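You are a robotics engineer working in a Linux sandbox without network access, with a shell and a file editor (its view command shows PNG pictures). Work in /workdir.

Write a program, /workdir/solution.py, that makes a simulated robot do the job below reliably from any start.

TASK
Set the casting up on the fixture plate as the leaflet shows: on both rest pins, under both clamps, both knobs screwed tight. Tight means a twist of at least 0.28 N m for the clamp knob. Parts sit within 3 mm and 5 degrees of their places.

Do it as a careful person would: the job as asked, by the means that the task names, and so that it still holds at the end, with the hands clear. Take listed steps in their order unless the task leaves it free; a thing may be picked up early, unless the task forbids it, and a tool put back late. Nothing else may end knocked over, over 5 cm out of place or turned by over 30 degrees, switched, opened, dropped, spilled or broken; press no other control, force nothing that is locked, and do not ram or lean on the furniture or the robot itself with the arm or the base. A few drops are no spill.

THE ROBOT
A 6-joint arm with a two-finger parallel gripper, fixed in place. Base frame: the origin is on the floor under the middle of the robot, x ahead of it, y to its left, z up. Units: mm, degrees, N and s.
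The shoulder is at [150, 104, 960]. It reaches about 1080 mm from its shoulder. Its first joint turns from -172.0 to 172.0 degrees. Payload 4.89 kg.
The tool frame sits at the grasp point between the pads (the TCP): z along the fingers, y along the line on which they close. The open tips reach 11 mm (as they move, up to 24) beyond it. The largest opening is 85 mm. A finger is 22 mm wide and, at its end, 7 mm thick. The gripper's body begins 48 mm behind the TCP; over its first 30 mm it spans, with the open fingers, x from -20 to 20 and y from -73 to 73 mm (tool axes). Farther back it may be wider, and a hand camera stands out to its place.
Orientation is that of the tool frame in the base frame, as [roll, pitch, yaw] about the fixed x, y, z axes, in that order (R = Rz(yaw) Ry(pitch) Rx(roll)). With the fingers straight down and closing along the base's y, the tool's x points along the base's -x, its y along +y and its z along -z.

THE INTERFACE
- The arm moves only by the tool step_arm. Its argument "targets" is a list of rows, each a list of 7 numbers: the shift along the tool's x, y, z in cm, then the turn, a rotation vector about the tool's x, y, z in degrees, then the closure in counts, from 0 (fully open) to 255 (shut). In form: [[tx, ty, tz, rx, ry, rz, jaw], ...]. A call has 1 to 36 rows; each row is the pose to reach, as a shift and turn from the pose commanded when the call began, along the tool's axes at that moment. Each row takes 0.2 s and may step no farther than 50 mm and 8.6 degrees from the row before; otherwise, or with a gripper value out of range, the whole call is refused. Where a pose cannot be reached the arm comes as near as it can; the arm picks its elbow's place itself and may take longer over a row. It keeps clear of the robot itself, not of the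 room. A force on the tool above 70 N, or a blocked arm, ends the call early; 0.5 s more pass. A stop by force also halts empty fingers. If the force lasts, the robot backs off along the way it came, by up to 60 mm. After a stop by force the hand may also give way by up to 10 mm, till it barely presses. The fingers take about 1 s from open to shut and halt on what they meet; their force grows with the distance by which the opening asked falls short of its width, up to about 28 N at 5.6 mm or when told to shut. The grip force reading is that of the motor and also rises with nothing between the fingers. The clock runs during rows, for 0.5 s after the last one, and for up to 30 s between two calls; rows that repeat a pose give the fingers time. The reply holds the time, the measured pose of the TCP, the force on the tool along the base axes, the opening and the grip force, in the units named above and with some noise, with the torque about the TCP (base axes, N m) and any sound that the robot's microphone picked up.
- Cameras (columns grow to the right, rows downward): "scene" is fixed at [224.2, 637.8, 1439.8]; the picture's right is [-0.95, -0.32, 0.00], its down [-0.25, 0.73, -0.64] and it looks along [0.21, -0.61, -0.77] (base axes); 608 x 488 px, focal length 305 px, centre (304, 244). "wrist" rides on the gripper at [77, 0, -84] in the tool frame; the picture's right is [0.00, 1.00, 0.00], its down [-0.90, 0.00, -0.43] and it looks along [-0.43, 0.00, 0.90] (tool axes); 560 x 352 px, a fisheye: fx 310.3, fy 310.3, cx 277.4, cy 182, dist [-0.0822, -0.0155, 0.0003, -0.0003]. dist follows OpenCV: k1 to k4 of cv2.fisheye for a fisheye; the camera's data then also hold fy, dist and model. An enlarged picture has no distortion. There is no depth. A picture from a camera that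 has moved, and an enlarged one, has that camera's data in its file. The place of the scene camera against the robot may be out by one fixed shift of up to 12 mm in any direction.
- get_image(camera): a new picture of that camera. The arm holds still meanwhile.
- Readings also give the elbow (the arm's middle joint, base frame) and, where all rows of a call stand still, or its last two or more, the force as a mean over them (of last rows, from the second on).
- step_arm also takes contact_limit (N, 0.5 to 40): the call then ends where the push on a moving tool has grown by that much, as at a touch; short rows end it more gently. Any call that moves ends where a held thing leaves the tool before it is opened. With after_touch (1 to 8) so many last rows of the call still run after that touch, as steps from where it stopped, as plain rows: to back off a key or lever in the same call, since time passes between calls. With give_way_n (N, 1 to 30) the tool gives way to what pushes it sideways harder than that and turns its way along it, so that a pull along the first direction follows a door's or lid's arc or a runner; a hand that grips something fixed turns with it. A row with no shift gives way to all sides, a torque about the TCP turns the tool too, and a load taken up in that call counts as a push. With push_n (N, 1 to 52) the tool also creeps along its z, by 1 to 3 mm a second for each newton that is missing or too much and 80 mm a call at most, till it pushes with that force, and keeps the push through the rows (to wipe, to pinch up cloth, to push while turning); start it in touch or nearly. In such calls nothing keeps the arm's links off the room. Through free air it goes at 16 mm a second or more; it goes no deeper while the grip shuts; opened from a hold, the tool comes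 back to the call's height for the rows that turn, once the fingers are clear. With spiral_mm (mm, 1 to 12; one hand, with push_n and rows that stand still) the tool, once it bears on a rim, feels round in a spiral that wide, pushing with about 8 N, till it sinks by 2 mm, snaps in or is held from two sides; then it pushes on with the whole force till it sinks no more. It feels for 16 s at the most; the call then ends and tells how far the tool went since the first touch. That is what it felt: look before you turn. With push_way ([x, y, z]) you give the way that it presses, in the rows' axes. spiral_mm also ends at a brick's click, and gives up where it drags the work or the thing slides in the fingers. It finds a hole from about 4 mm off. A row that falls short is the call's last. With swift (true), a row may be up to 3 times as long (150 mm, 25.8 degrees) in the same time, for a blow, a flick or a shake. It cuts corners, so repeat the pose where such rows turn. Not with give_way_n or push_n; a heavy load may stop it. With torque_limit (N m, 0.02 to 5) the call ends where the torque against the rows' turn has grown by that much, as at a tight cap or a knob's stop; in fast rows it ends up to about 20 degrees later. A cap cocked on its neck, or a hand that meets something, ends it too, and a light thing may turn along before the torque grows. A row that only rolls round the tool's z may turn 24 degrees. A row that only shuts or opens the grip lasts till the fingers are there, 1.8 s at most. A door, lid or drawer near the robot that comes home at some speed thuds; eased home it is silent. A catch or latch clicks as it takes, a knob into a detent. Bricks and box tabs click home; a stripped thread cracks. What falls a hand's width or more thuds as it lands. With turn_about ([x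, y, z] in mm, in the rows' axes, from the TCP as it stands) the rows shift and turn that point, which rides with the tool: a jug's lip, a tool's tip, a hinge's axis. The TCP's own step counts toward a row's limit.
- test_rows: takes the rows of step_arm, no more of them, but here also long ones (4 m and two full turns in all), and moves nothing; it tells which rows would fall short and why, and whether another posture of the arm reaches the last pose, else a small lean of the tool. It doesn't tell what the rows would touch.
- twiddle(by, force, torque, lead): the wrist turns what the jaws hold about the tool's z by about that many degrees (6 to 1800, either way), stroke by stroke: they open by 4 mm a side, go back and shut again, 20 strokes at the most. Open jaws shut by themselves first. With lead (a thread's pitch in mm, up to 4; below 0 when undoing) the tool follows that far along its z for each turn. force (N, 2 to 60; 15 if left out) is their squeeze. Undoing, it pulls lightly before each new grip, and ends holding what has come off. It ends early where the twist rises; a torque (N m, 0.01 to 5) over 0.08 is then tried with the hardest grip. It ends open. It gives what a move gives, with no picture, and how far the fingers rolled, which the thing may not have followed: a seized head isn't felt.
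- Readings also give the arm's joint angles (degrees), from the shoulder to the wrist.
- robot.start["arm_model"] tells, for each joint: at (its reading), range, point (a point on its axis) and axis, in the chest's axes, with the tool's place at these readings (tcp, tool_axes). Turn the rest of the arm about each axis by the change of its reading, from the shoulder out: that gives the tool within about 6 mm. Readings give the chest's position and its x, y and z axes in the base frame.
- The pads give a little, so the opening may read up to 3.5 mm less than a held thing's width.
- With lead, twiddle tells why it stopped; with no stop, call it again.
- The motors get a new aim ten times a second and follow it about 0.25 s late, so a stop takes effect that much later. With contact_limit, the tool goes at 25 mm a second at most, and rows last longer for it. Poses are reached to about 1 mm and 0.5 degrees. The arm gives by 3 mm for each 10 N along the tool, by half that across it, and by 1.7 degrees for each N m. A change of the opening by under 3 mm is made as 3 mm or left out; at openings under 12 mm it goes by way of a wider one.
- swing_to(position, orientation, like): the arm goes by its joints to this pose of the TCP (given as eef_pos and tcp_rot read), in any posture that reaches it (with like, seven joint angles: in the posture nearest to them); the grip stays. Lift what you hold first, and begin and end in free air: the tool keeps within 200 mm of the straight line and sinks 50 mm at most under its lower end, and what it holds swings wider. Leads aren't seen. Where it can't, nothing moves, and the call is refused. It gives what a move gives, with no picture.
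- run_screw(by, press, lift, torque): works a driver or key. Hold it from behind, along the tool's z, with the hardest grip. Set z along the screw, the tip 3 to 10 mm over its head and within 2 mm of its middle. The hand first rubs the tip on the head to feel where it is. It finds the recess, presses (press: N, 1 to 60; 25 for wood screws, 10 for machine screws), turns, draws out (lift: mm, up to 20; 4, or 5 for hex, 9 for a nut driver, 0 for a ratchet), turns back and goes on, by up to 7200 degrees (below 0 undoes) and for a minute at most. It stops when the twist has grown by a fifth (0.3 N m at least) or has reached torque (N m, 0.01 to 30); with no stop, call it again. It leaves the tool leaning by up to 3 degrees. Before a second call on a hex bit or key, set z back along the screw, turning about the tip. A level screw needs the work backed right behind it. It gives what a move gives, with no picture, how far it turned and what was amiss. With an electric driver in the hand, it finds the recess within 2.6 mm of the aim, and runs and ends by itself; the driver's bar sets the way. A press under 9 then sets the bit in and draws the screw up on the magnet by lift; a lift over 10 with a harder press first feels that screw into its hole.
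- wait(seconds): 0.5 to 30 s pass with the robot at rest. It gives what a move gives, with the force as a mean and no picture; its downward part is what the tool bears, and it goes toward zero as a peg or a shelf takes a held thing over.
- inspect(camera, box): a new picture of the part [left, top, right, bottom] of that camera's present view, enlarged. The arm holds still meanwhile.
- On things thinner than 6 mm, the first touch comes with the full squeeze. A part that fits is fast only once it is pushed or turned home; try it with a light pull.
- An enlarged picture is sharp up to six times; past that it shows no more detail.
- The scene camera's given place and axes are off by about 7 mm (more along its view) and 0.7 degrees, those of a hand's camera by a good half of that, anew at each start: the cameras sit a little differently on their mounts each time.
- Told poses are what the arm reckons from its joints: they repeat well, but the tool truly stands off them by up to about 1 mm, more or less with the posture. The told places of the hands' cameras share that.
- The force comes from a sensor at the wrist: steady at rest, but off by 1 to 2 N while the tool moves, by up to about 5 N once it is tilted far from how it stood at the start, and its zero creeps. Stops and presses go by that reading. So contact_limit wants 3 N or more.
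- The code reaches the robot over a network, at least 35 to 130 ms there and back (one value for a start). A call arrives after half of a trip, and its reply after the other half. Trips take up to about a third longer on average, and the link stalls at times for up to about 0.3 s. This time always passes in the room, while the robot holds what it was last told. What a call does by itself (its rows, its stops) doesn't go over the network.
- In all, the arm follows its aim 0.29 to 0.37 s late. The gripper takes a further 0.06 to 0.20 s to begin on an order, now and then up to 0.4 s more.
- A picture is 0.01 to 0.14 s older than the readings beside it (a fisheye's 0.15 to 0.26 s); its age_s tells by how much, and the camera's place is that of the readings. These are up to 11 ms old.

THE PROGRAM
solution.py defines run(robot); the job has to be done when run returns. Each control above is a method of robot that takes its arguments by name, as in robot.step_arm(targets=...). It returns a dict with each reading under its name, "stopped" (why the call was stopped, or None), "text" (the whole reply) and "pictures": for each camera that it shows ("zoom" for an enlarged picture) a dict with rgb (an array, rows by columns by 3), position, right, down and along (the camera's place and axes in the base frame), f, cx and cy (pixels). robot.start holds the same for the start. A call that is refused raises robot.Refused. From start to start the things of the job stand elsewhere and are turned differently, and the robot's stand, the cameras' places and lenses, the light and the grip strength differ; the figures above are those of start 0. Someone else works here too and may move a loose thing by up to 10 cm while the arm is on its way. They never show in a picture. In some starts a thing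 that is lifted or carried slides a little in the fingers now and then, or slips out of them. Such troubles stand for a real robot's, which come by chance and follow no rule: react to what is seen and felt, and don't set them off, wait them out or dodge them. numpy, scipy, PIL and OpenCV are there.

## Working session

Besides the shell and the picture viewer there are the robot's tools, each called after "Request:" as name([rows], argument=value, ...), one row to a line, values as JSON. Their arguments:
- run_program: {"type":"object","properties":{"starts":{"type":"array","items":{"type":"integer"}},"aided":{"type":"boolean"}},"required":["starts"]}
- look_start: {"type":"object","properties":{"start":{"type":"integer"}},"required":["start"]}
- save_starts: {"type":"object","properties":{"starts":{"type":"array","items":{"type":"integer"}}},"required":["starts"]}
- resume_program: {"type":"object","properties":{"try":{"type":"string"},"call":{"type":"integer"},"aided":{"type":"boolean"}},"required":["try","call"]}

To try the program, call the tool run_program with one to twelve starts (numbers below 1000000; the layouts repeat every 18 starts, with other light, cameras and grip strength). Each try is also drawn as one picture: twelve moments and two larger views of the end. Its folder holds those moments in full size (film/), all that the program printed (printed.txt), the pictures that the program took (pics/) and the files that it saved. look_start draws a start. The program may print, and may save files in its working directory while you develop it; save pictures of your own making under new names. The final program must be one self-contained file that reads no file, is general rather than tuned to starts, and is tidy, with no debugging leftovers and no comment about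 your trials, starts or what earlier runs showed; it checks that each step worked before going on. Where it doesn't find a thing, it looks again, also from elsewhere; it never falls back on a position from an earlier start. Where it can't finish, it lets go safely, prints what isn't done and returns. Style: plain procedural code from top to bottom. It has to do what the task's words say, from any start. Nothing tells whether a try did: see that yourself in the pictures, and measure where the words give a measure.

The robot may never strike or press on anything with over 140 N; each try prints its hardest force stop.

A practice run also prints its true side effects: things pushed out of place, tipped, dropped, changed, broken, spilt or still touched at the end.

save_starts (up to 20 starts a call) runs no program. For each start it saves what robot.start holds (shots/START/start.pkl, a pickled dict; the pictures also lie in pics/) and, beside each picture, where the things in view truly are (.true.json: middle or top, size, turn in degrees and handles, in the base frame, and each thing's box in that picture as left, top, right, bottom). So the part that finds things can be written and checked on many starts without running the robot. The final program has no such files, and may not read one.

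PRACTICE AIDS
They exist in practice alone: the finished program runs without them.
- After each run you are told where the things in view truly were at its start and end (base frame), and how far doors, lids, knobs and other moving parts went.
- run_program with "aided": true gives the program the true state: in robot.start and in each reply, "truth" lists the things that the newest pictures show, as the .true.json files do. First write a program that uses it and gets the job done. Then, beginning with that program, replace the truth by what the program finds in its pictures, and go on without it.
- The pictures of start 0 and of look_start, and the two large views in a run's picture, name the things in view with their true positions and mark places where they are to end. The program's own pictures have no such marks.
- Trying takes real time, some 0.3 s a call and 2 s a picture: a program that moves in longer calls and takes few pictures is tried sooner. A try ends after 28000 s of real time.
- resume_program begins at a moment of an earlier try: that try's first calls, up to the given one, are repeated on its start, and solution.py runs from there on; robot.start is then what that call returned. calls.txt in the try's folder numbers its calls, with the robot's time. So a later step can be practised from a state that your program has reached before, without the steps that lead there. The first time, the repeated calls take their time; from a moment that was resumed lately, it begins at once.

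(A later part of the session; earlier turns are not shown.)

```bash
cd /workdir && cat src/30_camera.py src/40_plate.py src/50_fit.py
```

```text
# ----------------------------------------------------------------- cameras

def picture_from(reply, name, on_hand):
    picture = dict(reply["pictures"][name], on_hand=on_hand)
    axes = np.array([picture["right"], picture["down"], picture["along"]]).T
    picture["told"] = shift(picture["position"])
    picture["told"][:3, :3] = Rotation.from_matrix(axes).as_matrix()
    picture["smooth"] = cv2.GaussianBlur(np.asarray(picture["rgb"], np.float32), (0, 0), 1.0)
    picture["fingers"] = fingers_now(state["tool"]) if on_hand else []
    return picture


def camera_pose(picture):
    return picture["told"] @ state["mount"] if picture["on_hand"] else picture["told"]


def project(picture, points):
    """The pixels at which points appear."""
    local = placed(inv(camera_pose(picture)), points)
    if picture.get("model") == "fisheye":
        aside = np.maximum(norm(local[..., :2], axis=-1), 1e-9)
        off_axis = np.minimum(np.arctan2(aside, local[..., 2]), 1.45)
        scale = off_axis * np.polyval([*picture["dist"][::-1], 1], off_axis ** 2) / aside
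    else:
        scale = 1 / np.maximum(local[..., 2], 1)
    focal = [picture["f"], picture.get("fy", picture["f"])]
    return local[..., :2] * scale[..., None] * focal + [picture["cx"] - 0.5, picture["cy"] - 0.5]


def rays(picture, pixels):
    """The directions in which pixels look."""
    flat = (np.asarray(pixels) + 0.5 - [picture["cx"], picture["cy"]]) / picture["f"]
    if picture.get("model") == "fisheye":
        angles = np.linspace(0, 1.45, 300)
        bent = angles * np.polyval([*picture["dist"][::-1], 1], angles ** 2)
        flat = unit(flat) * np.tan(np.interp(norm(flat, axis=-1, keepdims=True), bent, angles))
    return unit(np.insert(flat, 2, 1, axis=-1)) @ camera_pose(picture)[:3, :3].T


def on_level(picture, pixels, height):
    """The points at a height that pixels show."""
    eye, ways = camera_pose(picture)[:3, 3], rays(picture, pixels)
    return eye + ways * (height - eye[2]) / np.minimum(ways[..., 2:], -0.01)


def in_frame(picture, pixels, border=0):
    size = np.array(picture["smooth"].shape[1::-1])
    return np.all((pixels >= border) & (pixels <= size - 1 - border), axis=-1)


def sample(image, pixels):
    return cv2.remap(image, pixels.astype(np.float32), None, cv2.INTER_CUBIC, borderMode=cv2.BORDER_REPLICATE)


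def disc(size):
    return cv2.getStructuringElement(cv2.MORPH_ELLIPSE, (size, size))


def wide_picture(robot):
    state["lens"] = picture_from(robot.get_image(camera="wrist"), "wrist", True)
    return state["lens"]


def close_picture(robot, point, radius):
    """An enlarged picture of the space round a point."""
    lens = dict(state["lens"], told=state["tool"] @ CAMERA)
    size = np.array(lens["smooth"].shape[1::-1])
    half = np.clip(lens["f"] * radius / norm(point - lens["told"][:3, 3]), 47, size[1] / 2)
    middle = np.clip(project(lens, point), half, size - half)
    box = np.r_[middle - half, middle + half].round().astype(int).tolist()
    return picture_from(robot.inspect(camera="wrist", box=box), "zoom", True)


def viewpoint(point, distance, roll, tilt):
    """The tool pose whose camera looks at the point. At roll 0 the camera is on the robot's side."""
    inward = unit((state["shoulder"] - point) * [1, 1, 0])
    tool = frame(inward, -UP, point) @ turn(0, 0, roll) @ turn(0, tilt, 0)
    return tool @ shift(-placed(CAMERA, [0, 0, distance]))


def outline_mask(picture, pieces, scale=1.0):
    """The pixels that pieces cover, in the picture shrunk by scale."""
    mask = np.zeros([round(side * scale) for side in picture["smooth"].shape[:2]], np.uint8)
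    for piece in pieces:
        pixels = (np.clip(project(picture, piece["corners"]), -1e4, 1e4) + 0.5) * scale - 0.5
        cv2.fillConvexPoly(mask, cv2.convexHull((pixels * 16).astype(np.int32)), 1, shift=4)
    return mask


# ------------------------------------------------------------------- plate

USUAL_BENCH_HEIGHT = 745


def level_grid(half_x, half_y, cell):
    xs, ys = (np.arange(-(half // cell), half // cell + 1) * cell for half in (half_x, half_y))
    return np.stack(np.broadcast_arrays(xs[None], ys[:, None], 0.0), axis=-1)


def zone_share(image, zone):
    """The image's mean over the zone, laid round each of its cells in turn."""
    return cv2.filter2D(image.astype(np.float32), -1, (zone / zone.sum()).astype(np.float32))


def plate_guesses(picture):
    """Places where a grey oblong of the plate's size lies on wood, the likeliest first."""
    grid = level_grid(1100, 1100, 6) + (state["bench"] + 15) * UP
    pixels = project(picture, grid)
    red, green, blue = np.moveaxis(np.log(np.maximum(sample(picture["smooth"], pixels), 0) + 4), -1, 0)
    seen = in_frame(picture, pixels)
    wood = seen & (red - blue > 0.38) & (red - green > 0.03) & (red - green < 0.55)
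    grey = seen & (abs(red - blue) < 0.38) & (abs(red - green) < 0.2)
    scores = np.zeros(seen.shape)
    for heading in range(0, 180, 10):
        outside = (abs(placed(turn(0, 0, heading), level_grid(204, 204, 6)))[..., :2] - [130, 55]).max(-1)
        scores = np.maximum(scores, zone_share(grey, outside < -5) * zone_share(wood, abs(outside - 31) < 19))
    distance = norm(grid[..., :2] - state["shoulder"][:2], axis=-1)
    scores[(distance < 350) | (distance > 950)] = 0
    guesses = []
    while len(guesses) < 3 and scores.max() > 0.25:
        guesses.append(grid.reshape(-1, 3)[scores.argmax()])
        scores[norm(grid - guesses[-1], axis=-1) < 150] = 0
    return guesses


def plate_by_holes(picture):
    """The plate's pose from the pattern of its holes, or None."""
    grey = picture["smooth"].mean(2)
    eye, height = camera_pose(picture)[:3, 3], state["bench"] + PLATE_THICKNESS
    size = int(18 * picture["f"] / (eye[2] - height)) | 1
    around = cv2.morphologyEx(grey, cv2.MORPH_CLOSE, disc(size))
    _, _, stats, middles = cv2.connectedComponentsWithStats((grey < 0.78 * around).astype(np.uint8))
    round_spots = (stats[:, 4] > 0.55 * stats[:, 2] * stats[:, 3]) & (stats[:, 4] > 0.03 * size ** 2)
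    spots = on_level(picture, middles[round_spots & (stats[:, 4] < size ** 2)], height)[:, :2] @ [1, 1j]
    pattern = HOLES[:, :2] @ [1, 1j]
    best, most = None, 10
    for a in spots:
        for b in spots[abs(abs(spots - a) / 76 - 1) < 0.3]:
            for column in np.unique(HOLES[:, 0]):
                misses = abs(((a + b) / 2 + (pattern - column) * (b - a) / 76j)[:, None] - spots)
                met = misses.min(1) < 3.5
                if met.sum() > most:
                    best, most = np.polyfit(pattern[met], spots[misses.argmin(1)[met]], 1), met.sum()
    if best is None:
        return None
    middle = eye + ([best[1].real, best[1].imag, height] - eye) / abs(best[0])
    pose = shift(middle) @ turn(0, 0, np.angle(best[0], deg=True))
    return pose if pose[:3, 1] @ (middle - state["shoulder"]) > 0 else pose @ turn(0, 0, 180)


def hole_sightings(picture, plate, search):
    """The plate's holes whose rims show clearly, and the pixels of their middles."""
    ways = np.linspace(0, 2 * np.pi, 32, endpoint=False)
    ring = np.c_[np.cos(ways), np.sin(ways), np.zeros(32)]
    holes, pixels = [], []
    for hole in HOLES:
        brass = hole[1] == 0 and hole[0] != 0
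        radius = 10 if brass else 4.5
        radii = radius + np.arange(-search, search, 0.05)
        spokes = project(picture, placed(plate, hole + ring[:, None] * radii[:, None]))
        values = sample(picture["smooth"], spokes) @ ([-1, 0, 1] if brass else [1, 1, 1])
        rim = radii[np.gradient(cv2.blur(values, (7, 1)), axis=1).argmax(1)]
        circle = np.linalg.lstsq(ring + UP, rim, rcond=None)[0]
        if (in_frame(picture, spokes).all() and abs(circle[2] - radius) < 0.25 * search
                and np.std((ring + UP) @ circle - rim) < 0.11 * search):
            holes.append(hole)
            pixels.append(project(picture, placed(plate, hole + circle * [1, 1, 0])))
    return np.reshape(holes, (-1, 3)), np.reshape(pixels, (-1, 2))


def find_plate(robot):
    """Looks for the plate where the scene camera suggests it, and then all round the robot."""
    ahead = unit((state["tool"][:3, 3] - state["shoulder"]) * [1, 1, 0])
    for heading in (None, None, 0, 45, 90, -45, -90):
        if heading is None:
            guesses = plate_guesses(picture_from(robot.get_image(camera="scene"), "scene", False))
        else:
            guesses = [placed(turn(0, 0, heading), 650 * ahead) + state["bench"] * UP]
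        for guess in guesses:
            for _ in range(3):
                views = [viewpoint(guess, 450, 0, tilt) for tilt in (0, -8, -16, -24)]
                views = [view for view in views if reachable(view)]
                if not views or move(robot, views[0], 40):
                    break
                note(robot.wait(seconds=0.5))
                plate = plate_by_holes(close_picture(robot, guess, 175))
                if plate is not None and norm((plate[:3, 3] - guess)[:2]) < 45:
                    return plate
                nearby = plate_guesses(wide_picture(robot)) if plate is None else [plate[:3, 3]]
                if not nearby:
                    break
                guess = nearby[0]
    raise Setback("the fixture plate wasn't found")


def calibrate(robot, plate):
    """Finds the plate's pose together with the way the hand's camera sits on its mount."""
    middle = plate["pose"][:3, 3]
    pictures = []
    for roll, tilt in ((-60, 20), (-130, 0), (0, -15), (65, 0), (135, 15)):
        views = [viewpoint(middle, distance, roll, tilt * share)
                 for distance in (270, 240) for share in (1, 0.5, 0)]
        for view in [view for view in views if reachable(view)][:1]:
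            travel(robot, view)
            pictures.append(close_picture(robot, middle, 125))
    keep("calib", pics=pictures)  # DEBUG
    first_guess = plate["pose"]

    def misfit(values):
        state["mount"] = nudged(np.eye(4), values[:6])
        plate["pose"] = nudged(first_guess, np.insert(values[6:], 3, [0, 0]))
        return np.concatenate([(project(picture, placed(plate["pose"], holes)) - pixels).ravel()
                               for picture, holes, pixels in sightings]
                              + [values[:6] / [20, 20, 20, 2, 2, 2], values[6:] / 100])

    own_poses = [(picture, plate_by_holes(picture)) for picture in pictures]
    sightings = [(picture, *hole_sightings(picture, pose, 2)) for picture, pose in own_poses if pose is not None]
    values = least_squares(misfit, np.zeros(10), loss="soft_l1", f_scale=0.3).x
    misfit(values)
    sightings = [(picture, *hole_sightings(picture, plate["pose"], 1.6)) for picture in pictures]
    errors = misfit(least_squares(misfit, values, loss="soft_l1", f_scale=0.3).x)
    debug("calibration", difference(state["mount"], np.eye(4)), plate["pose"][:3, 3], [len(s[1]) for s in sightings], errors.std())  # DEBUG
    if sum(len(holes) >= 6 for _, holes, _ in sightings) < 3 or np.median(abs(errors)) > 0.8:
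        raise Setback("the plate's holes weren't seen clearly")
    state["bench"] = plate["pose"][2, 3] - PLATE_THICKNESS


# ------------------------------------------------- fitting shapes to pictures

def chroma(picture):
    """Each pixel's red and blue against its green, and its brightness, as logarithms."""
    logs = np.log(picture["smooth"] + 4)
    return logs[..., ::2] - logs[..., 1:2], logs.max(2)


def ramp(value, none, full):
    return np.clip((value - none) / (full - none), 0, 1).astype(np.float32)


def tint(picture, colour):
    """How surely each pixel has the colour. The bench's wood gives the white balance."""
    if "tints" not in picture:
        ratios, level = chroma(picture)
        red, blue = np.moveaxis(ratios - state["wood"], -1, 0)
        size = int(50 * picture["f"] / (camera_pose(picture)[2, 3] - state["bench"]))
        dip = cv2.morphologyEx(level, cv2.MORPH_CLOSE, np.ones((size, size), np.uint8)) - level
        neutral = ramp(blue - red, 0.1, 0.4)
        tints = {"blue": np.minimum(ramp(blue - red, 0.65, 1.0), ramp(-red, 0.24, 0.38)),
                 "red": np.minimum(ramp(red, 0.14, 0.28), ramp(red + blue, 0.2, 0.38)),
                 "orange": ramp(red - blue, 0.15, 0.4)}
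        plain = 1 - np.max(list(tints.values()), axis=0)
        on_wood = 1 - outline_mask(picture, [p for p in surroundings() if p["colour"] in ("grey", "pale", "printed")])
        tints["black"] = plain * np.maximum(ramp(dip + 0.6 * neutral, 0.78, 1.12),
                                            on_wood * ramp(blue - red, 0.28, 0.42))
        tints["pale"] = plain * ramp(blue - red, 0.17, 0.32) * ramp(level - np.median(level), -0.6, -0.3)
        tints["printed"] = tints["pale"]
        tints["wood"] = ramp(np.hypot(1.5 * red, blue), 0.3, 0.18)
        picture["tints"] = tints
    return picture["tints"][colour]


def outline_points(picture, kind, pose, others):
    """Points on the visible outline of a thing: their places, pixels, outward ways and colours."""
    eye, pieces = camera_pose(picture)[:3, 3], solid(SHAPES[kind], pose)
    found = []
    for model, piece in zip(SHAPES[kind], pieces):
        edges = model["edges"] @ pose[:3, :3].T
        edges[:, 0] += pose[:3, 3]
        edges = edges[np.einsum("ijk,ik->ij", edges[:, 2:], edges[:, 0] - eye).prod(1) < 0]
        for other, margin in [(p, 0.2) for p in pieces if p is not piece] + [(p, 1) for p in others]:
            entry = ray_entry(other, eye, edges[:, 0], margin)
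            edges = edges[np.isinf(entry) if other["colour"] == piece["colour"] else entry > 1]
        points = edges[:, 0]
        pixels = project(picture, points)
        ways = unit(project(picture, points + 0.1 * edges[:, 1]) - pixels) @ [[0, 1], [-1, 0]]
        outward = project(picture, points + 0.1 * (edges[:, 2] + edges[:, 3])) - pixels
        ways *= np.sign((ways * outward).sum(1, keepdims=True))
        seen = in_frame(picture, pixels, 4)
        if seen.any():
            found.append((points[seen], pixels[seen], ways[seen], piece["colour"]))
    return found


def edge_offsets(picture, pixels, ways, colour, search):
    """How many pixels out along each way the colour ends; nan where no edge shows."""
    steps = np.arange(-search - 3, search + 3.1, 0.5)
    lines = pixels[:, None] + ways[:, None] * steps[:, None]
    values = np.maximum(sample(picture["smooth"], lines), 0)
    slope = norm(np.gradient(values, axis=1), axis=2)
    contrast = (slope / (norm(values, axis=2) + 25))[:, 5:-5]
    merit = np.sqrt(contrast) * (1 - 0.35 * (steps[5:-5] / search) ** 2)
    if colour != "steel":
        share = np.clip(sample(tint(picture, colour), lines), 0, 1)
        merit *= (0.15 + share[:, :-10]) * (1.3 - share[:, 10:])
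    peaks = (slope[:, 5:-5] > slope[:, 4:-6]) & (slope[:, 5:-5] >= slope[:, 6:-4]) & (contrast > 0.012)
    index = (merit * peaks).argmax(1) + 5
    before, at, after = (slope[np.arange(len(index)), index + k] for k in (-1, 0, 1))
    offsets = steps[index] + 0.25 * (after - before) / np.maximum(2 * at - before - after, 1e-6)
    return np.where(peaks.any(1), offsets, np.nan)


# How far from an outline an edge is looked for, round by round.
BROAD, NARROW = (4, 3, 2, 2, 1.2, 0.8), (1.6, 1.2, 0.8)


def fit_outline(kind, pose, pictures, others, firmness, searches=BROAD):
    """Shifts and turns a thing till its outline lies on the pictures' edges.

    firmness is a 6 x 6 matrix that weighs any step away from the given pose.
    Returns the new pose and the share of the outline that the pictures bear out.
    """
    first, support = pose, 0.0
    extent = max(piece["radius"] + norm(piece["middle"]) for piece in SHAPES[kind]) + 10
    in_line = []
    for picture in pictures:
        eye = camera_pose(picture)[:3, 3]
        in_line.append([p for p in others + picture["fingers"]
                        if norm(np.cross(unit(pose[:3, 3] - eye), p["middle"] - eye)) < p["radius"] + extent])
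    for search in searches:
        rows, misses, allowed = [], [], []
        for picture, near in zip(pictures, in_line):
            scale = picture["f"] / norm(pose[:3, 3] - camera_pose(picture)[:3, 3])
            for points, pixels, ways, colour in outline_points(picture, kind, pose, near):
                pull = ((project(picture, points[:, None] + 0.1 * np.eye(3)) - pixels[:, None])
                        * ways[:, None]).sum(2) * 10 / scale
                rows.append(np.c_[pull, np.radians(np.cross(points - pose[:3, 3], pull))])
                misses.append(edge_offsets(picture, pixels, ways, colour, max(search * scale, 2)) / scale)
                allowed.append(np.full(len(points), max(0.35, 0.8 / scale)))
        if sum(map(len, rows)) < 12:
            return pose, 0.0
        rows, allowed = np.concatenate(rows), np.concatenate(allowed)
        misses = np.nan_to_num(np.concatenate(misses), nan=1e3)
        step = np.zeros(6)
        for spread in search * np.array([1, 0.7, 0.5, 0.35, 0.3]):
            weights = 1 / (1 + ((misses - rows @ step) / np.maximum(spread, allowed)) ** 2)
            step = np.linalg.lstsq(np.r_[rows * weights[:, None], firmness],
                                   np.r_[misses * weights, firmness @ difference(first, pose)], rcond=None)[0]
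        pose, support = nudged(pose, step), np.mean(abs(misses - rows @ step) < allowed)
    return pose, support


def middle_of(kind, pose):
    return placed(pose, SHAPES[kind][0]["middle"])


def lowest_point(kind, pose):
    return min(placed(pose, piece["corners"])[:, 2].min() for piece in SHAPES[kind])


def colour_gain(picture, colour, others, scale):
    """A shrunk picture that is positive where the colour shows and nothing known explains it."""
    known = outline_mask(picture, picture["fingers"] + [p for p in others if p["colour"] == colour], scale)
    share = cv2.resize(tint(picture, colour), known.shape[::-1], interpolation=cv2.INTER_AREA)
    return np.where(known, np.minimum(2 * share - 1, 0), 2 * share - 1)


def main_mask(picture, kind, pose, scale=1.0):
    """The pixels at which a thing shows its main colour; steel passes for black."""
    shape = [piece for piece in SHAPES[kind] if piece["colour"] != "orange"]
    return outline_mask(picture, solid(shape, pose), scale)


EDGE_WAYS = np.array([(np.cos(a), np.sin(a)) for a in np.radians(range(0, 180, 15))], np.float32)


def edge_maps(picture, scale):
    """Shrunk pictures, each showing the edges that face one way."""
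    image = picture["smooth"]
    down, right = np.gradient(image, axis=(0, 1))
    slopes = np.array([norm(right * way[0] + down * way[1], axis=2) for way in EDGE_WAYS])
    steepest = slopes.max(0) + 1e-6
    clear = ramp(steepest / (norm(image, axis=2) + 25), 0.015, 0.05)
    spread = np.ones((int(1.5 / scale) | 1,) * 2, np.uint8)
    maps = [cv2.dilate(clear * (slope / steepest) ** 12, spread) for slope in slopes]
    return np.array([cv2.GaussianBlur(cv2.resize(one, None, fx=scale, fy=scale, interpolation=cv2.INTER_AREA),
                                      (0, 0), 0.7) for one in maps])


SEARCH_REACH = 24


def search_view(picture, kind, spot, others):
    """What a picture shows round a spot, at a millimetre to the pixel."""
    scale = norm(spot - camera_pose(picture)[:3, 3]) / picture["f"]
    edges = np.pad(edge_maps(picture, scale), ((0,), (SEARCH_REACH,), (SEARCH_REACH,)))
    return {"picture": picture, "scale": scale, "gain": colour_gain(picture, SHAPES[kind][0]["colour"], others, scale),
            "edges": sliding_window_view(edges, (2 * SEARCH_REACH + 1,) * 2, (1, 2))}


def likely_poses(kind, rotations, spot, offsets, views):
    """Each rotation at the offset from the spot where it suits the views best, with a score; the best first."""
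    moves = [(project(view["picture"], spot + offsets) - project(view["picture"], spot)) * view["scale"]
             for view in views]
    moves = np.clip(np.round(moves).astype(int) + SEARCH_REACH, 0, 2 * SEARCH_REACH)
    found = []
    for rotation in rotations:
        pose = shift(spot - middle_of(kind, rotation)) @ rotation
        scores = np.where(lowest_point(kind, pose) + offsets[:, 2] > state["bench"] - 3, 0.0, -9)
        for view, move in zip(views, moves):
            mask = main_mask(view["picture"], kind, pose, view["scale"]).astype(np.float32)
            match = 0.3 * cv2.matchTemplate(np.pad(view["gain"], SEARCH_REACH), mask, cv2.TM_CCORR) / (mask.sum() + 1)
            outline = outline_points(view["picture"], kind, pose, [])
            if outline:
                pixels, ways = (np.concatenate([piece[k] for piece in outline]) for k in (1, 2))
                columns, rows = ((pixels + 0.5) * view["scale"]).astype(int).T
                match += view["edges"][abs(ways @ EDGE_WAYS.T).argmax(1), rows, columns].mean(0)
            scores += match[move[:, 1], move[:, 0]]
        found.append((scores.max(), shift(offsets[scores.argmax()]) @ pose))
    return sorted(found, key=lambda one: -one[0])


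# The sides to which each kind of part is tried tilted.
PART_SIDES = {"pin": (0,), "knob": (0, 30), "casting": (0, 90), "clamp": (0, 90, 180, 270)}
PIN_END_FOR_END = shift(0, 0, 35) @ turn(180, 0, 0)


def recognise(kinds, spot, pictures, others):
    """The part, of kinds of one colour, that the pictures show near the spot; or None."""
    offsets = np.mgrid[-18:18:25j, -18:18:25j, -18:18:25j].reshape(3, -1).T
    views = [search_view(picture, kinds[0], spot, others) for picture in pictures]
    results = []
    for kind in kinds:
        starts = []
        for tilt in (0, 23, 45, 63, 90, 127, 155, 180):
            rotations = [turn(0, 0, heading) @ turn(0, tilt, 0) @ turn(0, 0, side)
                         for side in PART_SIDES[kind][:4 if tilt % 180 else 1] for heading in range(0, 360, 15)]
            starts += likely_poses(kind, rotations, spot, offsets, views)[:2 if tilt % 180 else 1]
        starts = [pose for _, pose in starts[:1] + sorted(starts[1:], key=lambda one: -one[0])[:3]]
        starts += [pose @ PIN_END_FOR_END for pose in starts if kind == "pin"]
        for start in starts:
            pose, support = fit_outline(kind, start, pictures, others, 0.03 * np.eye(6))
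            gains = np.concatenate([view["gain"][main_mask(view["picture"], kind, pose, view["scale"]) > 0]
                                    for view in views])
            if state.get("verbose"): print(kind, round(angle(start[:3, 2], UP)), round(angle(pose[:3, 2], UP)), round(support, 2), round(gains.mean(), 2), round(lowest_point(kind, pose) - state["bench"], 1), middle_of(kind, start) - spot)  # DEBUG
            if support > 0.6 and gains.sum() > 0.1 * len(gains) and lowest_point(kind, pose) > state["bench"] - 3:
                results.append((support * gains.sum() ** 0.5, {"kind": kind, "pose": pose}))
                results[-1][1]["support"] = round(float(support), 2)  # DEBUG
    return max(results, key=lambda result: result[0])[1] if results else None
```

```bash
cd /workdir && cat src/60_look.py src/70_grip.py; cat dev/dbg.py dev/sum.sh dev/show.sh dev/x_res.py; ls dev; ls
```

```text
# ------------------------------------------------------- looking for things

# The steps of the leaflet, in their order: a name, the kind of part, and its pose on the plate.
PLACES = [("first rest pin", "pin", shift(-BUSH_X, 0, -13)),
          ("second rest pin", "pin", shift(BUSH_X, 0, -13)),
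          ("casting", "casting", shift(0, 0, 9)),
          ("first clamp", "clamp", shift(-STUD_X, 0, 0)),
          ("second clamp", "clamp", shift(STUD_X, 0, 0) @ turn(0, 0, 180)),
          ("first knob", "knob", shift(-STUD_X, 0, 37)),
          ("second knob", "knob", shift(STUD_X, 0, 37))]
KINDS_BY_COLOUR = {"red": ("casting",), "blue": ("clamp",), "black": ("pin", "knob")}
FLAT_ON_BENCH = np.diag([0.05, 0.05, 100, 100, 100, 0.05])

# Rounds of wide pictures: the hand's roll, and the points looked at, in the plate's frame.
SURVEY_ROUNDS = [(0, [(-230, 50), (0, -20), (230, 50)]),
                 (0, [(330, 220), (260, -130), (0, 90), (-260, -130), (-330, 220)]),
                 (70, [(-420, 20), (-120, 60), (0, -220), (120, 60), (420, 20)]),
                 (-70, [(200, 120), (0, 0), (-200, 120)])]


def plate_pose():
    return state["things"][0]["pose"]


def parts(*kinds):
    return [thing for thing in state["things"] if thing["kind"] in (kinds or PART_SIDES)]


def forget(thing):
    state["things"] = [other for other in state["things"] if other is not thing]


def misplacement(thing, place):
    """How far a part is off a place: sideways, upward, and in degrees."""
    off = inv(plate_pose() @ place) @ thing["pose"]
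    twist = angle(off[:3, 0], np.array([1.0, 0, 0]))
    twist = {"clamp": twist, "casting": min(twist, 180 - twist)}.get(thing["kind"], 0)
    step = middle_of(thing["kind"], off) - middle_of(thing["kind"], np.eye(4))
    return norm(step[:2]), step[2], max(angle(off[:3, 2], UP), twist)


def place_of(thing):
    """The name of the place in which a part sits, or None. A knob may still be high on its stud."""
    for name, kind, place in PLACES:
        aside, above, degrees = misplacement(thing, place)
        highest, steepest = (9.5, 8) if kind == "knob" else (2.2, 4.2)
        if kind == thing["kind"] and aside < 2.2 and -2.2 < above < highest and degrees < steepest:
            return name
    return None


def occupant(name):
    return next((thing for thing in parts() if place_of(thing) == name), None)


def picture_of(robot, kind, spot):
    return close_picture(robot, spot, 75 if kind == "casting" else 54)


def look_closely(robot, kind, spot, earlier, others):
    """An enlarged picture of a spot, with a free line of sight and from a new direction."""
    ring = spot + [(x, y, 0) for x in (-12, 0, 12) for y in (-12, 0, 12)]
    near = [piece for piece in others if norm(piece["middle"] - spot) < piece["radius"] + 100]
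    old_eyes = [camera_pose(picture)[:3, 3] for picture in earlier]

    def drawback(view):
        eye = (view @ CAMERA)[:3, 3]
        hidden = sum(np.mean(ray_entry(piece, eye, ring, 0) < 1) for piece in near)
        sameness = sum(max(0, 45 - angle(eye - spot, old - spot)) for old in old_eyes)
        return (300 * hidden + 10 * sameness + 4 * max(0, angle(eye - spot, UP) - 30) + norm(eye - spot)
                + 0.5 * norm(difference(view, state["tool"])[3:]))

    views = [viewpoint(spot, distance, roll, tilt) for distance in (230, 280, 360)
             for roll in range(-150, 151, 30) for tilt in (-35, -20, -5, 10, 25)]
    everything = obstacles()
    for view in sorted(filter(reachable, views), key=drawback):
        if gap(moving_solid(view), everything) >= 30 and view[2, 3] > state["bench"] + 100:
            travel(robot, view)
            return picture_of(robot, kind, spot)
    return None


def examine(robot, kinds, spot):
    """Looks at a spot from several sides, and notes the part that is there."""
    pictures, others = [], surroundings()
    for _ in range(3):
        pictures.append(look_closely(robot, kinds[0], spot, pictures, others))
        if pictures[-1] is None:
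            return
        thing = recognise(kinds, spot, pictures[-2:], others) if len(pictures) > 1 else None
        if len(pictures) > 1: keep("examine", pics=pictures[-2:], spot=spot, kinds=kinds, thing=thing); debug("examine", kinds[0], placed(inv(plate_pose()), spot).round(), thing and (thing["kind"], versus_truth(thing), thing["support"]))  # DEBUG
        if thing:
            state["things"].append(thing)
            return


def check_seat(robot, thing):
    """Measures a fitted part from two sides. It is forgotten if it doesn't sit in its place."""
    kind, pictures, others = thing["kind"], [], surroundings(thing)
    set_fingers(robot, WIDE_OPEN)
    for _ in range(2):
        pictures += filter(None, [look_closely(robot, kind, middle_of(kind, thing["pose"]), pictures, others)])
    fits = [fit_outline(kind, thing["pose"] @ turn(0, 0, spin), pictures, others, 0.3 * np.eye(6), searches)
            for spin in ((0, 15, 30, 45) if kind == "knob" else (0,)) for searches in (NARROW, BROAD)]
    thing["pose"], support = max(fits, key=lambda fit: fit[1])
    keep("seated", pics=pictures, thing=thing); debug("seat", kind, place_of(thing), round(support, 2), np.array(min((misplacement(thing, p) for _, k, p in PLACES if k == kind))), versus_truth(thing), yaws() if kind in ("knob", "clamp") else "", round(np.degrees(np.arctan2(*thing["pose"][1::-1, 0])) % 60))  # DEBUG
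    seated = support > 0.6 and place_of(thing) is not None
    if not seated:
        forget(thing)
    return seated


def unhidden(picture, points, pieces, margin):
    """Whether the line of sight through each point misses all the pieces."""
    eye = camera_pose(picture)[:3, 3]
    return np.all([np.isinf(ray_entry(piece, eye, points, margin)) for piece in pieces], axis=0)


def find_furniture(pictures):
    """Notes the leaflet and the two pale racks, as far as the pictures show them."""
    bench, grid = plate_pose() @ shift(0, 0, -PLATE_THICKNESS), level_grid(480, 360, 4)
    for kind, height, half_x, half_y in (("leaflet", 0, 210, 30), ("rack", 15, 55, 18), ("bar", 25, 55, 11)):
        if parts(kind):
            continue
        points, known = placed(bench, grid + height * UP).reshape(-1, 3), surroundings()
        pale, weight = 0, 1e-3
        for picture in pictures:
            pixels, steepness = project(picture, points), unit(camera_pose(picture)[:3, 3] - points)[:, 2]
            seen = in_frame(picture, pixels) & unhidden(picture, points, known + picture["fingers"], 3)
            trust = (seen * steepness ** 4).reshape(grid.shape[:2])
            pale += trust * (2 * sample(tint(picture, "pale"), pixels.reshape(*trust.shape, 2)) - 1)
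            weight += trust
        matches, middle = [], half_y if kind == "leaflet" else 0
        for heading in range(-45, 46, 3) if kind == "leaflet" else range(0, 180, 6):
            x, y, _ = np.moveaxis(placed(turn(0, 0, -heading), level_grid(half_x + 40, half_x + 40, 4)), -1, 0)
            outside = np.maximum(abs(x) - half_x, abs(y - middle) - half_y)
            border = (abs(outside - 10) < 7) & (y < (middle or np.inf))
            scores = zone_share(pale / weight, outside < 0) - zone_share(pale / weight, border)
            matches.append((scores.max(), heading, scores.argmax()))
        score, heading, cell = max(matches)
        if score > 0.9:
            pose = bench @ shift(grid.reshape(-1, 3)[cell]) @ turn(0, 0, heading)
            pose, _ = fit_outline(kind, pose, pictures, known, FLAT_ON_BENCH, (8, 5, 3, 2))
            state["things"].append({"kind": kind, "pose": pose})
        debug(kind, round(float(score), 2), score > 0.9 and difference(inv(plate_pose()) @ pose, np.eye(4))[[0, 1, 5]])  # DEBUG


def bench_share(picture, spot):
    """How much of the ground round a spot shows as wood or known things; the unseen counts half."""
    ring = np.array([placed(turn(0, 0, way), [radius, 0, 0]) for way in range(0, 360, 10) for radius in (45, 70)])
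    ring += [*spot[:2], state["bench"]]
    pixels = project(picture, ring)
    seen = in_frame(picture, pixels) & unhidden(picture, ring, picture["fingers"], 3)
    wood = sample(tint(picture, "wood"), pixels[None])[0] > 0.5
    return np.where(seen, wood | ~unhidden(picture, ring, surroundings(), 3), 0.5).mean()


def strange_spots(picture, colour):
    """Spots at which the picture shows a colour that nothing known explains, each with a doubt."""
    eye, (slab, *known) = camera_pose(picture)[:3, 3], surroundings()
    pixels = np.argwhere(tint(picture, colour) > 0.5)[:, ::-1]
    points = on_level(picture, pixels, state["bench"])
    ground = eye[2] + (state["bench"] - eye[2]) * np.minimum(ray_entry(slab, eye, points, 0), 1)
    known = [piece for piece in known if colour == "black" or piece["colour"] in (colour, "printed")]
    strange = unhidden(picture, points, known + picture["fingers"], 3)
    if colour == "black":
        strange &= abs(ground - slab["middle"][2]) > PLATE_THICKNESS / 2 - 0.1
    pixels, ground = pixels[strange], ground[strange]
    mask = np.zeros(picture["smooth"].shape[:2], np.uint8)
    mask[pixels[:, 1], pixels[:, 0]] = 1
    mask = cv2.morphologyEx(mask, cv2.MORPH_CLOSE, disc(35 if colour == "red" else 3))
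    labels = cv2.connectedComponents(mask)[1][pixels[:, 1], pixels[:, 0]]
    depths = cv2.distanceTransform(mask, cv2.DIST_L2, 3)[pixels[:, 1], pixels[:, 0]]
    spots = []
    for own in (labels == label for label in np.unique(labels)):
        base = ground[own].mean()
        for height in (17, 48) if base > state["bench"] + 10 else (17,):
            for doubt, pixel in ((height, pixels[own].mean(0)), (height + 60, pixels[own][depths[own].argmax()])):
                spot = on_level(picture, pixel, base + height)
                size, slant = norm(spot - eye) / picture["f"], angle(eye - spot, UP)
                if (220 < own.sum() * size ** 2 < 6000 and depths[own].max() * size > 5 and slant < 55
                        and in_frame(picture, pixel, 14) and bench_share(picture, spot) > 0.6):
                    spots.append((doubt + slant + 30 * (not in_frame(picture, pixels[own], 1).all()), spot))
    return spots


def lacking(*kinds):
    return any(len(parts(kind)) < sum(kind == wanted for _, wanted, _ in PLACES) for kind in kinds)


def survey(robot):
    """Finds out afresh where everything on the bench is."""
    set_fingers(robot, WIDE_OPEN)
    for number, (roll, points) in enumerate(SURVEY_ROUNDS):
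        pictures = []
        for x, y in points:
            point = placed(plate_pose(), [x, y, -PLATE_THICKNESS])
            views = [viewpoint(point, 450, roll, tilt) for tilt in range(10, -30, -5)]
            for view in [view for view in views if reachable(view) and gap(moving_solid(view), obstacles()) >= 30][:1]:
                travel(robot, view)
                pictures.append(wide_picture(robot))
        keep("wide", pics=pictures)  # DEBUG
        if number == 0:
            grid = placed(plate_pose(), level_grid(350, 160, 10) - PLATE_THICKNESS * UP)
            seen = [(picture, project(picture, grid)) for picture in pictures]
            state["wood"] = np.median(np.concatenate([sample(chroma(picture)[0], pixels)[in_frame(picture, pixels)]
                                                      for picture, pixels in seen]), axis=0)
            state["things"] = parts("plate") + [thing for thing in parts() if place_of(thing)]
            state["overview"] = pictures
        find_furniture(pictures)
        if number == 0:
            for thing in parts("casting", "clamp", "knob") or parts("pin"):
                check_seat(robot, thing)
        for colour, kinds in KINDS_BY_COLOUR.items():
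            tried = []
            while lacking(*kinds) and len(tried) < 8:
                spots = [(doubt, spot) for picture in pictures for doubt, spot in strange_spots(picture, colour)
                         if all(norm(spot - other) > 15 for other in tried)]
                if not spots:
                    break
                tried.append(min(spots, key=lambda one: one[0])[1])
                examine(robot, kinds, tried[-1])
        if not lacking(*PART_SIDES):
            return


# ------------------------------------------------------------ planning grips

ALL_ROUND = range(0, 360, 15)

# Where the pads may take a part: a drawback, the point between them, how far the tips
# reach past it, the width there, and the turns of the hand about the part's axis.
HOLDS = {
    "pin": [(0, (0, 0, 17.5), 3, 24, ALL_ROUND)],
    "knob": [(0, (0, 0, 20), 9, 36, range(0, 360, 60)), (30, (0, 0, 20), 3, 36, range(0, 360, 60)),
             (60, (0, 0, 20), -1.5, 36, range(0, 360, 60)), (90, (0, 0, 20), 5, 40, range(30, 360, 60))],
    "casting": [(0, (0, 0, 9), 7, 42, (0, 180)), (40, (0, 0, 23), 5, 37, ALL_ROUND),
                (70, (0, 0, 24), 2, 37, ALL_ROUND)],
    "clamp": [(abs(x + 8), (x, 0, 31), 7, 26, (0, 180)) for x in (-8, -18, 2, -28)]
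             + [(90, (-3, 0, 31), 6, 70, (90, 270))],
}

# The ways a part can rest on the bench, the handiest first: its tilt, and the sides that it tilts to.
RESTS = {"pin": [(0, [0]), (63, ALL_ROUND)],
         "knob": [(0, [0]), (57, range(30, 360, 60)), (90, range(0, 360, 30))],
         "casting": [(0, [0]), (90, [90, 270])],
         "clamp": [(23, [0]), (90, [180])]}
SPINS_IN_PLACE = {"pin": range(0, 360, 30), "knob": range(0, 360, 30), "casting": (0, 180), "clamp": (0,)}
APPROACH = 45
STEEPEST_LEAN = 60
FIRST_TURN = 200
ROOMS_WANTED = (3.9, 2.4, 1.2)


@lru_cache(maxsize=None)
def grips(kind):
    """Each way to hold a part, with the tool's pose in the part's frame."""
    return [{"drawback": drawback + 5 * abs(aside), "width": width,
             "tool": (shift(point) @ turn(0, 0, spin) @ turn(0, pitch, 0)
                      @ shift(aside, 0, depth - tip_reach(width)))}
            for drawback, point, depth, width, spins in HOLDS[kind]
            for spin in spins for pitch in np.arange(0, 360, 11.25) for aside in (0, -3, 3, -6, 6)]


def lean_of(tool):
    return angle(tool[:3, 2], -UP)


def room_for_hand(tool, width, own, others, plays):
    """The room that the hand has at a grip and on its way there, and the opening that gives most."""
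    back = -APPROACH * tool[:3, 2]
    best = -1, WIDE_OPEN
    if (reachable(tool) and reachable(shift(back) @ tool) and reachable(shift(30 * UP) @ tool)
            and gap(solid(finger_shape(width), tool), others, 0.8) >= 0.8
            and gap(solid(HAND_BODY, tool, back) + arm_solid(tool), others, 10) >= 10):
        for play in plays:
            opening = min(width + 2 * play, WIDE_OPEN)
            fingers = finger_shape(opening)
            if play > best[0] and gap(solid(fingers, tool), others, 0.8) >= 0.8:
                room = min(gap(solid(fingers, tool @ shift(0, 0, -3), back), others, play),
                           gap(solid(fingers, tool, back), own, play) + 0.3)
                best = max(best, (room, opening))
    return best


def grips_from_above(kind, pose):
    """The grips that come from above, with more drawback the more they lean or resemble a failed one."""
    found = []
    for grip in grips(kind):
        tool = pose @ grip["tool"]
        if lean_of(tool) < STEEPEST_LEAN and reachable(tool):
            failures = sum(norm(difference(tool, failed)) < 35 for failed in state["failed grips"])
            found.append(dict(grip, drawback=grip["drawback"] + lean_of(tool) ** 2 / 40 + 100 * failures
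                              + abs(posture(tool)[6]) / 15))
    return found


def first_with_room(thing, taken, choices):
    """Of choices (drawback, grip, poses to bring the part to), the best for which the hand has room.

    taken is the part's pose once the fingers have shut on it.
    """
    kind, others, rooms = thing["kind"], obstacles(thing), {}

    def room(pose, grip):
        tool, lying = pose @ grip["tool"], thing["pose"] if pose is taken else pose
        key = tool.round(2).tobytes(), grip["width"]
        if key not in rooms:
            plays = (6, 4, 2.5) if np.allclose(lying, pose) else (12, 17, 22)
            rooms[key] = room_for_hand(tool, grip["width"], solid(SHAPES[kind], lying), others, plays)
        return rooms[key]

    for wanted in ROOMS_WANTED:
        for _, grip, goals in sorted(choices, key=lambda choice: choice[0]):
            for goal in goals if room(taken, grip)[0] >= wanted else ():
                if room(goal, grip)[0] >= wanted:
                    debug("plan", kind, "drawback", round(_), "width", grip["width"], "leans", round(lean_of(thing["pose"] @ grip["tool"])), round(lean_of(goal @ grip["tool"])), "rooms", np.array(room(taken, grip)), np.array(room(goal, grip)), "to", placed(inv(plate_pose()), goal[:3, 3]).round(), round(angle(goal[:3, 2], UP)))  # DEBUG
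                    return {"thing": thing, "grip": grip, "taken": taken, "goal": goal,
                            "opening before": room(taken, grip)[1], "opening after": room(goal, grip)[1]}
    return None


def plan_fitting(thing, place):
    """A plan to bring a part to its place with one grip, or None."""
    kind, choices = thing["kind"], []
    goals = [plate_pose() @ place @ turn(0, 0, spin) for spin in SPINS_IN_PLACE[kind]]
    best_roll, leeway, steepest = {"knob": (-FIRST_TURN / 2, 55, 1), "pin": (0, 170, 1)}.get(kind, (0, 170, 35))
    for grip in grips_from_above(kind, thing["pose"]):
        lean = lean_of(goals[0] @ grip["tool"])
        for goal in goals if lean < steepest else ():
            off = abs(posture(goal @ grip["tool"])[6] - best_roll)
            if off < leeway:
                choices.append((grip["drawback"] + lean + off / 15, grip, [goal]))
    return first_with_room(thing, thing["pose"], choices)


def free_spots(thing):
    """Bare spots on the bench within easy reach, the best first."""
    others = surroundings(thing)
    spots = placed(plate_pose(), level_grid(360, 220, 30).reshape(-1, 3) - PLATE_THICKNESS * UP)
    rated = [(gap(solid(SHAPES["pin"][:1], shift(spot)), others, 90)
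              - max(0, abs(norm((spot - state["shoulder"])[:2]) - 600) - 80) / 3, spot) for spot in spots]
    found = []
    for merit, spot in sorted(rated, key=lambda one: -one[0]):
        if (len(found) < 3 and merit > 20 and all(norm(spot - other) > 80 for other in found)
                and max(bench_share(picture, spot) for picture in state["overview"]) > 0.93):
            found.append(spot)
    return found


def resting_poses(thing, tilt, side, spots):
    """Poses in which a part rests on the bench at the spots, clear of all else."""
    kind, others, poses = thing["kind"], surroundings(thing), []
    for spot in spots:
        for heading in range(0, 360, 30):
            pose = turn(0, 0, heading) @ turn(0, tilt, 0) @ turn(0, 0, -side)
            pose = shift(spot - [*middle_of(kind, pose)[:2], lowest_point(kind, pose)]) @ pose
            if gap(solid(SHAPES[kind], pose), others) >= 25:
                poses.append(pose)
    return poses


def plan_setting_down(thing, skew):
    """A plan to bring a part to a free spot, as near to upright as one grip can turn it; or None.

    With a skew the hand comes askew by that angle, and the shutting fingers swivel the part.
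    """
    middle = shift(middle_of(thing["kind"], thing["pose"]))
    taken = middle @ turn(0, 0, skew) @ inv(middle) @ thing["pose"]
    spots, candidates = free_spots(thing), grips_from_above(thing["kind"], taken)
    bench = solid(BENCH, shift(0, 0, state["bench"]))
    for tilt, sides in RESTS[thing["kind"]]:
        choices = []
        for goals in filter(None, (resting_poses(thing, tilt, side, spots) for side in sides)):
            for grip in candidates:
                tool = goals[0] @ grip["tool"]
                if (abs(tool[2, 1]) < 0.45 and lean_of(tool) < STEEPEST_LEAN
                        and gap(solid(finger_shape(grip["width"]), tool), bench, 1) >= 1):
                    facing = np.array(goals)[:, :3, :3] @ (grip["tool"][:3, 0] - 2 * grip["tool"][:3, 2])
                    order = np.argsort((facing * unit(np.array(goals)[:, :3, 3] - state["shoulder"]))[:, :2].sum(1))
                    choices.append((grip["drawback"] + lean_of(tool) ** 2 / 40 + 60 * abs(tool[2, 1]),
                                    grip, [goals[index] for index in order]))
        plan = first_with_room(thing, taken, choices)
        if plan:
            return plan
    return None


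import pickle as _pk
np.set_printoptions(precision=2, suppress=True, linewidth=200)
LOG = []
def debug(*a):
    print("[%.0f]" % state["reply"].get("time", 0), *a, file=open("debug.txt", "a"))
def keep(tag, **k):
    def strip(v):
        if isinstance(v, dict): return {a: strip(b) for a, b in v.items() if a not in ("smooth", "tints")}
        if isinstance(v, (list, tuple)): return [strip(b) for b in v]
        return v.copy() if isinstance(v, np.ndarray) else v
    with open("log.pkl", "ab") as f:
        _pk.dump(dict(strip(k), tag=tag, state=strip({a: b for a, b in state.items() if a != "lens"})), f)
_KIND={'bearing casting':'casting','rest pin':'pin','heel clamp':'clamp','clamp knob':'knob','leaflet':'leaflet'}
_MID={'casting':[0,0,15],'pin':[0,0,17],'clamp':[-3,0,18.5],'knob':[0,0,13.5],'leaflet':[0,96.5,133]}
_picture_from = picture_from
def picture_from(reply, name, on_hand):
    state["truth"] = reply.get("truth", [])
    return _picture_from(reply, name, on_hand)
def versus_truth(thing):
    ts = [t for t in state.get("truth", []) if _KIND.get(t["name"]) == thing["kind"]]
    tilt = round(float(angle(thing["pose"][:3, 2], UP)), 1)
    if not ts: return "tilt %s" % tilt
    c = placed(thing["pose"], _MID[thing["kind"]])
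    t = min(ts, key=lambda t: norm(c - t["centre"]))
    return "err %s tilt %s/%s" % (c - t["centre"], tilt, t["tilt"])
def yaws():
    P = plate_pose(); y0 = np.degrees(np.arctan2(P[1, 0], P[0, 0]))
    ts = sorted((t for t in state.get("truth", []) if "cl" in t["name"]), key=lambda t: (t["name"], placed(inv(P), t["centre"])[0]))
    return [round(float((t["yaw"] - y0 + 90) % 180 - 90), 1) if "heel" in t["name"] else int(t["yaw"]) for t in ts]
#!/bin/bash
# setbacks with context, and notable events
for r in /workdir/runs/$1_*; do b=$(basename $r); echo "== $b"; /workdir/dev/show.sh $b | awk '{l[NR]=$0} END{for(i=1;i<=NR;i++){k=0; if(l[i]~/SETBACK|spiral|\] push|MISCH/||l[i+1]~/SETBACK/||(l[i]~/examine/&&l[i]~/None/))k=1; if(l[i]~/in hand/){s=l[i];sub(/.*in hand [a-z]* \[/,"",s);gsub(/\]/,"",s);split(s,a," ");if(a[1]*a[1]+a[3]*a[3]>2.2||a[5]*a[5]>6||(a[7]<.7&&a[8]<.7))k=1}; if(l[i]~/\] check/){s=l[i];sub(/.*check \[/,"",s);gsub(/\]/,"",s);split(s,a," ");if(a[7]<.7||a[1]*a[1]+a[2]*a[2]>1.5)k=1}; if(l[i]~/\] seat/&&l[i]~/ 0\.[0-6][0-9]* \[/)k=1; if(k)print l[i]}}'; done
#!/bin/bash
# show.sh run [from] [to] [pattern]
awk -F'[][]' -v a=${2:-0} -v b=${3:-99999} '$2>=a && $2<=b' /workdir/runs/$1/debug.txt | grep -E "${4:-.}" | sed -e 's/  */ /g; s/\[ /[/g; s/ \]/]/g; s/stopped in row/row/; s/; the commanded.*//' | cut -c1-200
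def load_state(run, t):
    f = open("/workdir/runs/%s/log.pkl" % run, "rb"); last = None
    while True:
        try: e = _pk.load(f)
        except EOFError: break
        if e["state"]["reply"]["time"] > t: break
        last = e
    state.update(last["state"])
    for p in state.get("overview", []): p["smooth"] = cv2.GaussianBlur(p["rgb"].astype(np.float32), (0, 0), 1.0)
a.png
arm.py
b.png
base.py
build.sh
cal0.py
cal1.py
cal12.npy
cal12b.npy
cal12c.npy
cal12d.npy
cal2.py
cal3.py
cal4.py
casting.png
cat.py
clamp.png
clampT.npy
dbg.py
dims.py
dims2.py
ed.py
final.sh
geo.py
knob.png
lib.py
m0.png
m1.png
m2.png
mont.py
o0.png
o1.png
o2.png
o3.png
o4.png
o5.png
o6.png
o7.png
ov.py
pin.png
run_data.py
run_x1.py
run_x2.py
run_x3.py
run_x4.py
run_x5.py
show.sh
sum.sh
t_col.py
t_fit.py
t_guess.py
t_pin.py
t_wide.py
t_wide0.py
util.py
v_tag.py
x_res.py
yaws.py
dev
keep
pics
runs
shots
solution.py
src
start0
```

```bash
cd /workdir && ls runs | tail -30; cat dev/run_x5.py; d=$(ls -d runs/014* | head -1); ls $d; cat $d/printed.txt | cut -c1-400 | head -80; cat $d/debug.txt | cut -c1-300 | head -60
```

```text
007_start0
007_start1
007_start11
007_start13
007_start14
007_start16
007_start22
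007_start5
007_start6
007_start7
007_start8
007_start9
008_start1
008_start5
009_start1
010_start1
011_start10
011_start11
011_start2
011_start4
012_start11
013_start0
013_start10
013_start11
013_start14
013_start2
013_start3
013_start6
013_start7
014_start11
def run(robot):
    load_state("013_start11", 2000)
    note(robot.wait(seconds=0.5)); wide_picture(robot)
    def hold_torque(knob, place):
        position = placed(plate_pose() @ place, [0, 0, 11 + tip_reach(36)])
        on_flats = frame(unit(knob["pose"][:3, 0] * [1, 1, 0]), -UP, position)
        tool = min((on_flats @ turn(0, 0, spin) for spin in range(0, 360, 60)), key=lambda pose: abs(posture(pose)[6]))
        set_fingers(robot, 52); travel(robot, tool @ shift(0, 0, -APPROACH)); move(robot, tool, 4, contact_limit=8)
        z0 = np.mean([note(robot.wait(seconds=0.5))["torque"][2] for _ in range(4)])
        set_fingers(robot, SHUT); T0 = state["tool"]
        for k in range(7):
            note(robot.step_arm(targets=[[0,0,0,0,0,0.5 * (k > 0),255]]))
            ts = [note(robot.wait(seconds=0.5))["torque"][2] - z0 for _ in range(10)]
            debug(k, difference(inv(T0) @ state["tool"], np.eye(4))[5].round(1), np.mean(ts).round(2), np.median(ts).round(2), np.std(ts).round(2), state["reply"]["grip_width"])
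        set_fingers(robot, 52); wide_picture(robot); debug(yaws())
    for name, _, place in PLACES[-2:]:
        hold_torque(occupant(name), place)
        if name == "first knob": move(robot, state["tool"] @ shift(0, 0, -APPROACH))
    for tq in (.6, .8, 1, 1.3, 1.6, 2, 3):
        r = note(robot.twiddle(by=200, force=20, torque=tq, lead=1.25))
        wide_picture(robot)
        debug(tq, r["fingers rolled"], r["strokes"], r["stopped"], yaws(), [l for l in r["text"].split("\n")[12:] if "rolled" not in l and "stop" not in l and "stroke" not in l])
        if tq == .8:
            move(robot, state["tool"] @ shift(0, 0, -APPROACH)); check_seat(robot, occupant(name)); hold_torque(occupant(name), place)
calls.txt
debug.txt
film
film.png
log.pkl
pics
printed.txt
solution.py
[1164] 0 0.0 -0.06 -0.1 0.13 36.1
[1176] 1 0.4 0.05 0.07 0.12 36.1
[1187] 2 0.7 0.13 0.12 0.15 36.1
[1199] 3 1.4 0.1 0.04 0.14 36.1
[1210] 4 1.7 0.17 0.2 0.13 36.1
[1222] 5 2.4 0.14 0.15 0.13 36.1
[1233] 6 2.6 0.14 0.15 0.1 36.1
[1235] [-119, 60, -0.2, -0.2]
[1259] 0 -0.1 0.08 0.05 0.11 36.1
[1270] 1 0.1 0.16 0.15 0.06 36.1
[1282] 2 0.5 0.11 0.12 0.09 36.1
[1293] 3 1.3 0.15 0.16 0.09 36.1
[1305] 4 1.6 0.12 0.11 0.09 36.1
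[1316] 5 2.3 0.13 0.12 0.09 36.1
[1328] 6 2.5 0.24 0.3 0.12 36.1
[1330] [-119, 57, -0.2, -0.2]
[1343] 0.6 0.0 2 the twist at the wrist rose to the torque asked for [-119, 51, -0.2, -0.2] []
[1357] 0.8 0.0 2 the twist at the wrist rose to the torque asked for [-119, 42, -0.2, -0.2] []
[1369] seat knob second knob 0.93 [0.03 0.27 1.05] err [-0.53 -0.41 -0.01] tilt 1.1/0 [-119, 42, -0.2, -0.2] 42
[1400] 0 0.0 -0.01 -0.02 0.13 36.1
[1411] 1 0.3 0.11 0.11 0.1 36.1
[1423] 2 1.0 0.2 0.15 0.11 36.1
[1434] 3 1.1 0.23 0.24 0.14 36.1
[1446] 4 1.7 0.25 0.23 0.12 36.4
[1458] 5 2.2 0.24 0.18 0.14 36.4
[1470] 6 2.8 0.27 0.28 0.12 36.4
[1472] [-119, 40, -0.2, -0.2]
[1494] 1 200.0 3 None [-119, 36, -0.2, -0.2] []
[1515] 1.3 200.0 3 None [-119, 33, -0.2, -0.2] []
[1536] 1.6 200.0 3 None [-119, 31, -0.2, -0.2] []
[1557] 2 200.0 3 None [-119, 29, -0.2, -0.2] []
[1577] 3 200.0 2 None [-119, 27, -0.2, -0.2] []
```

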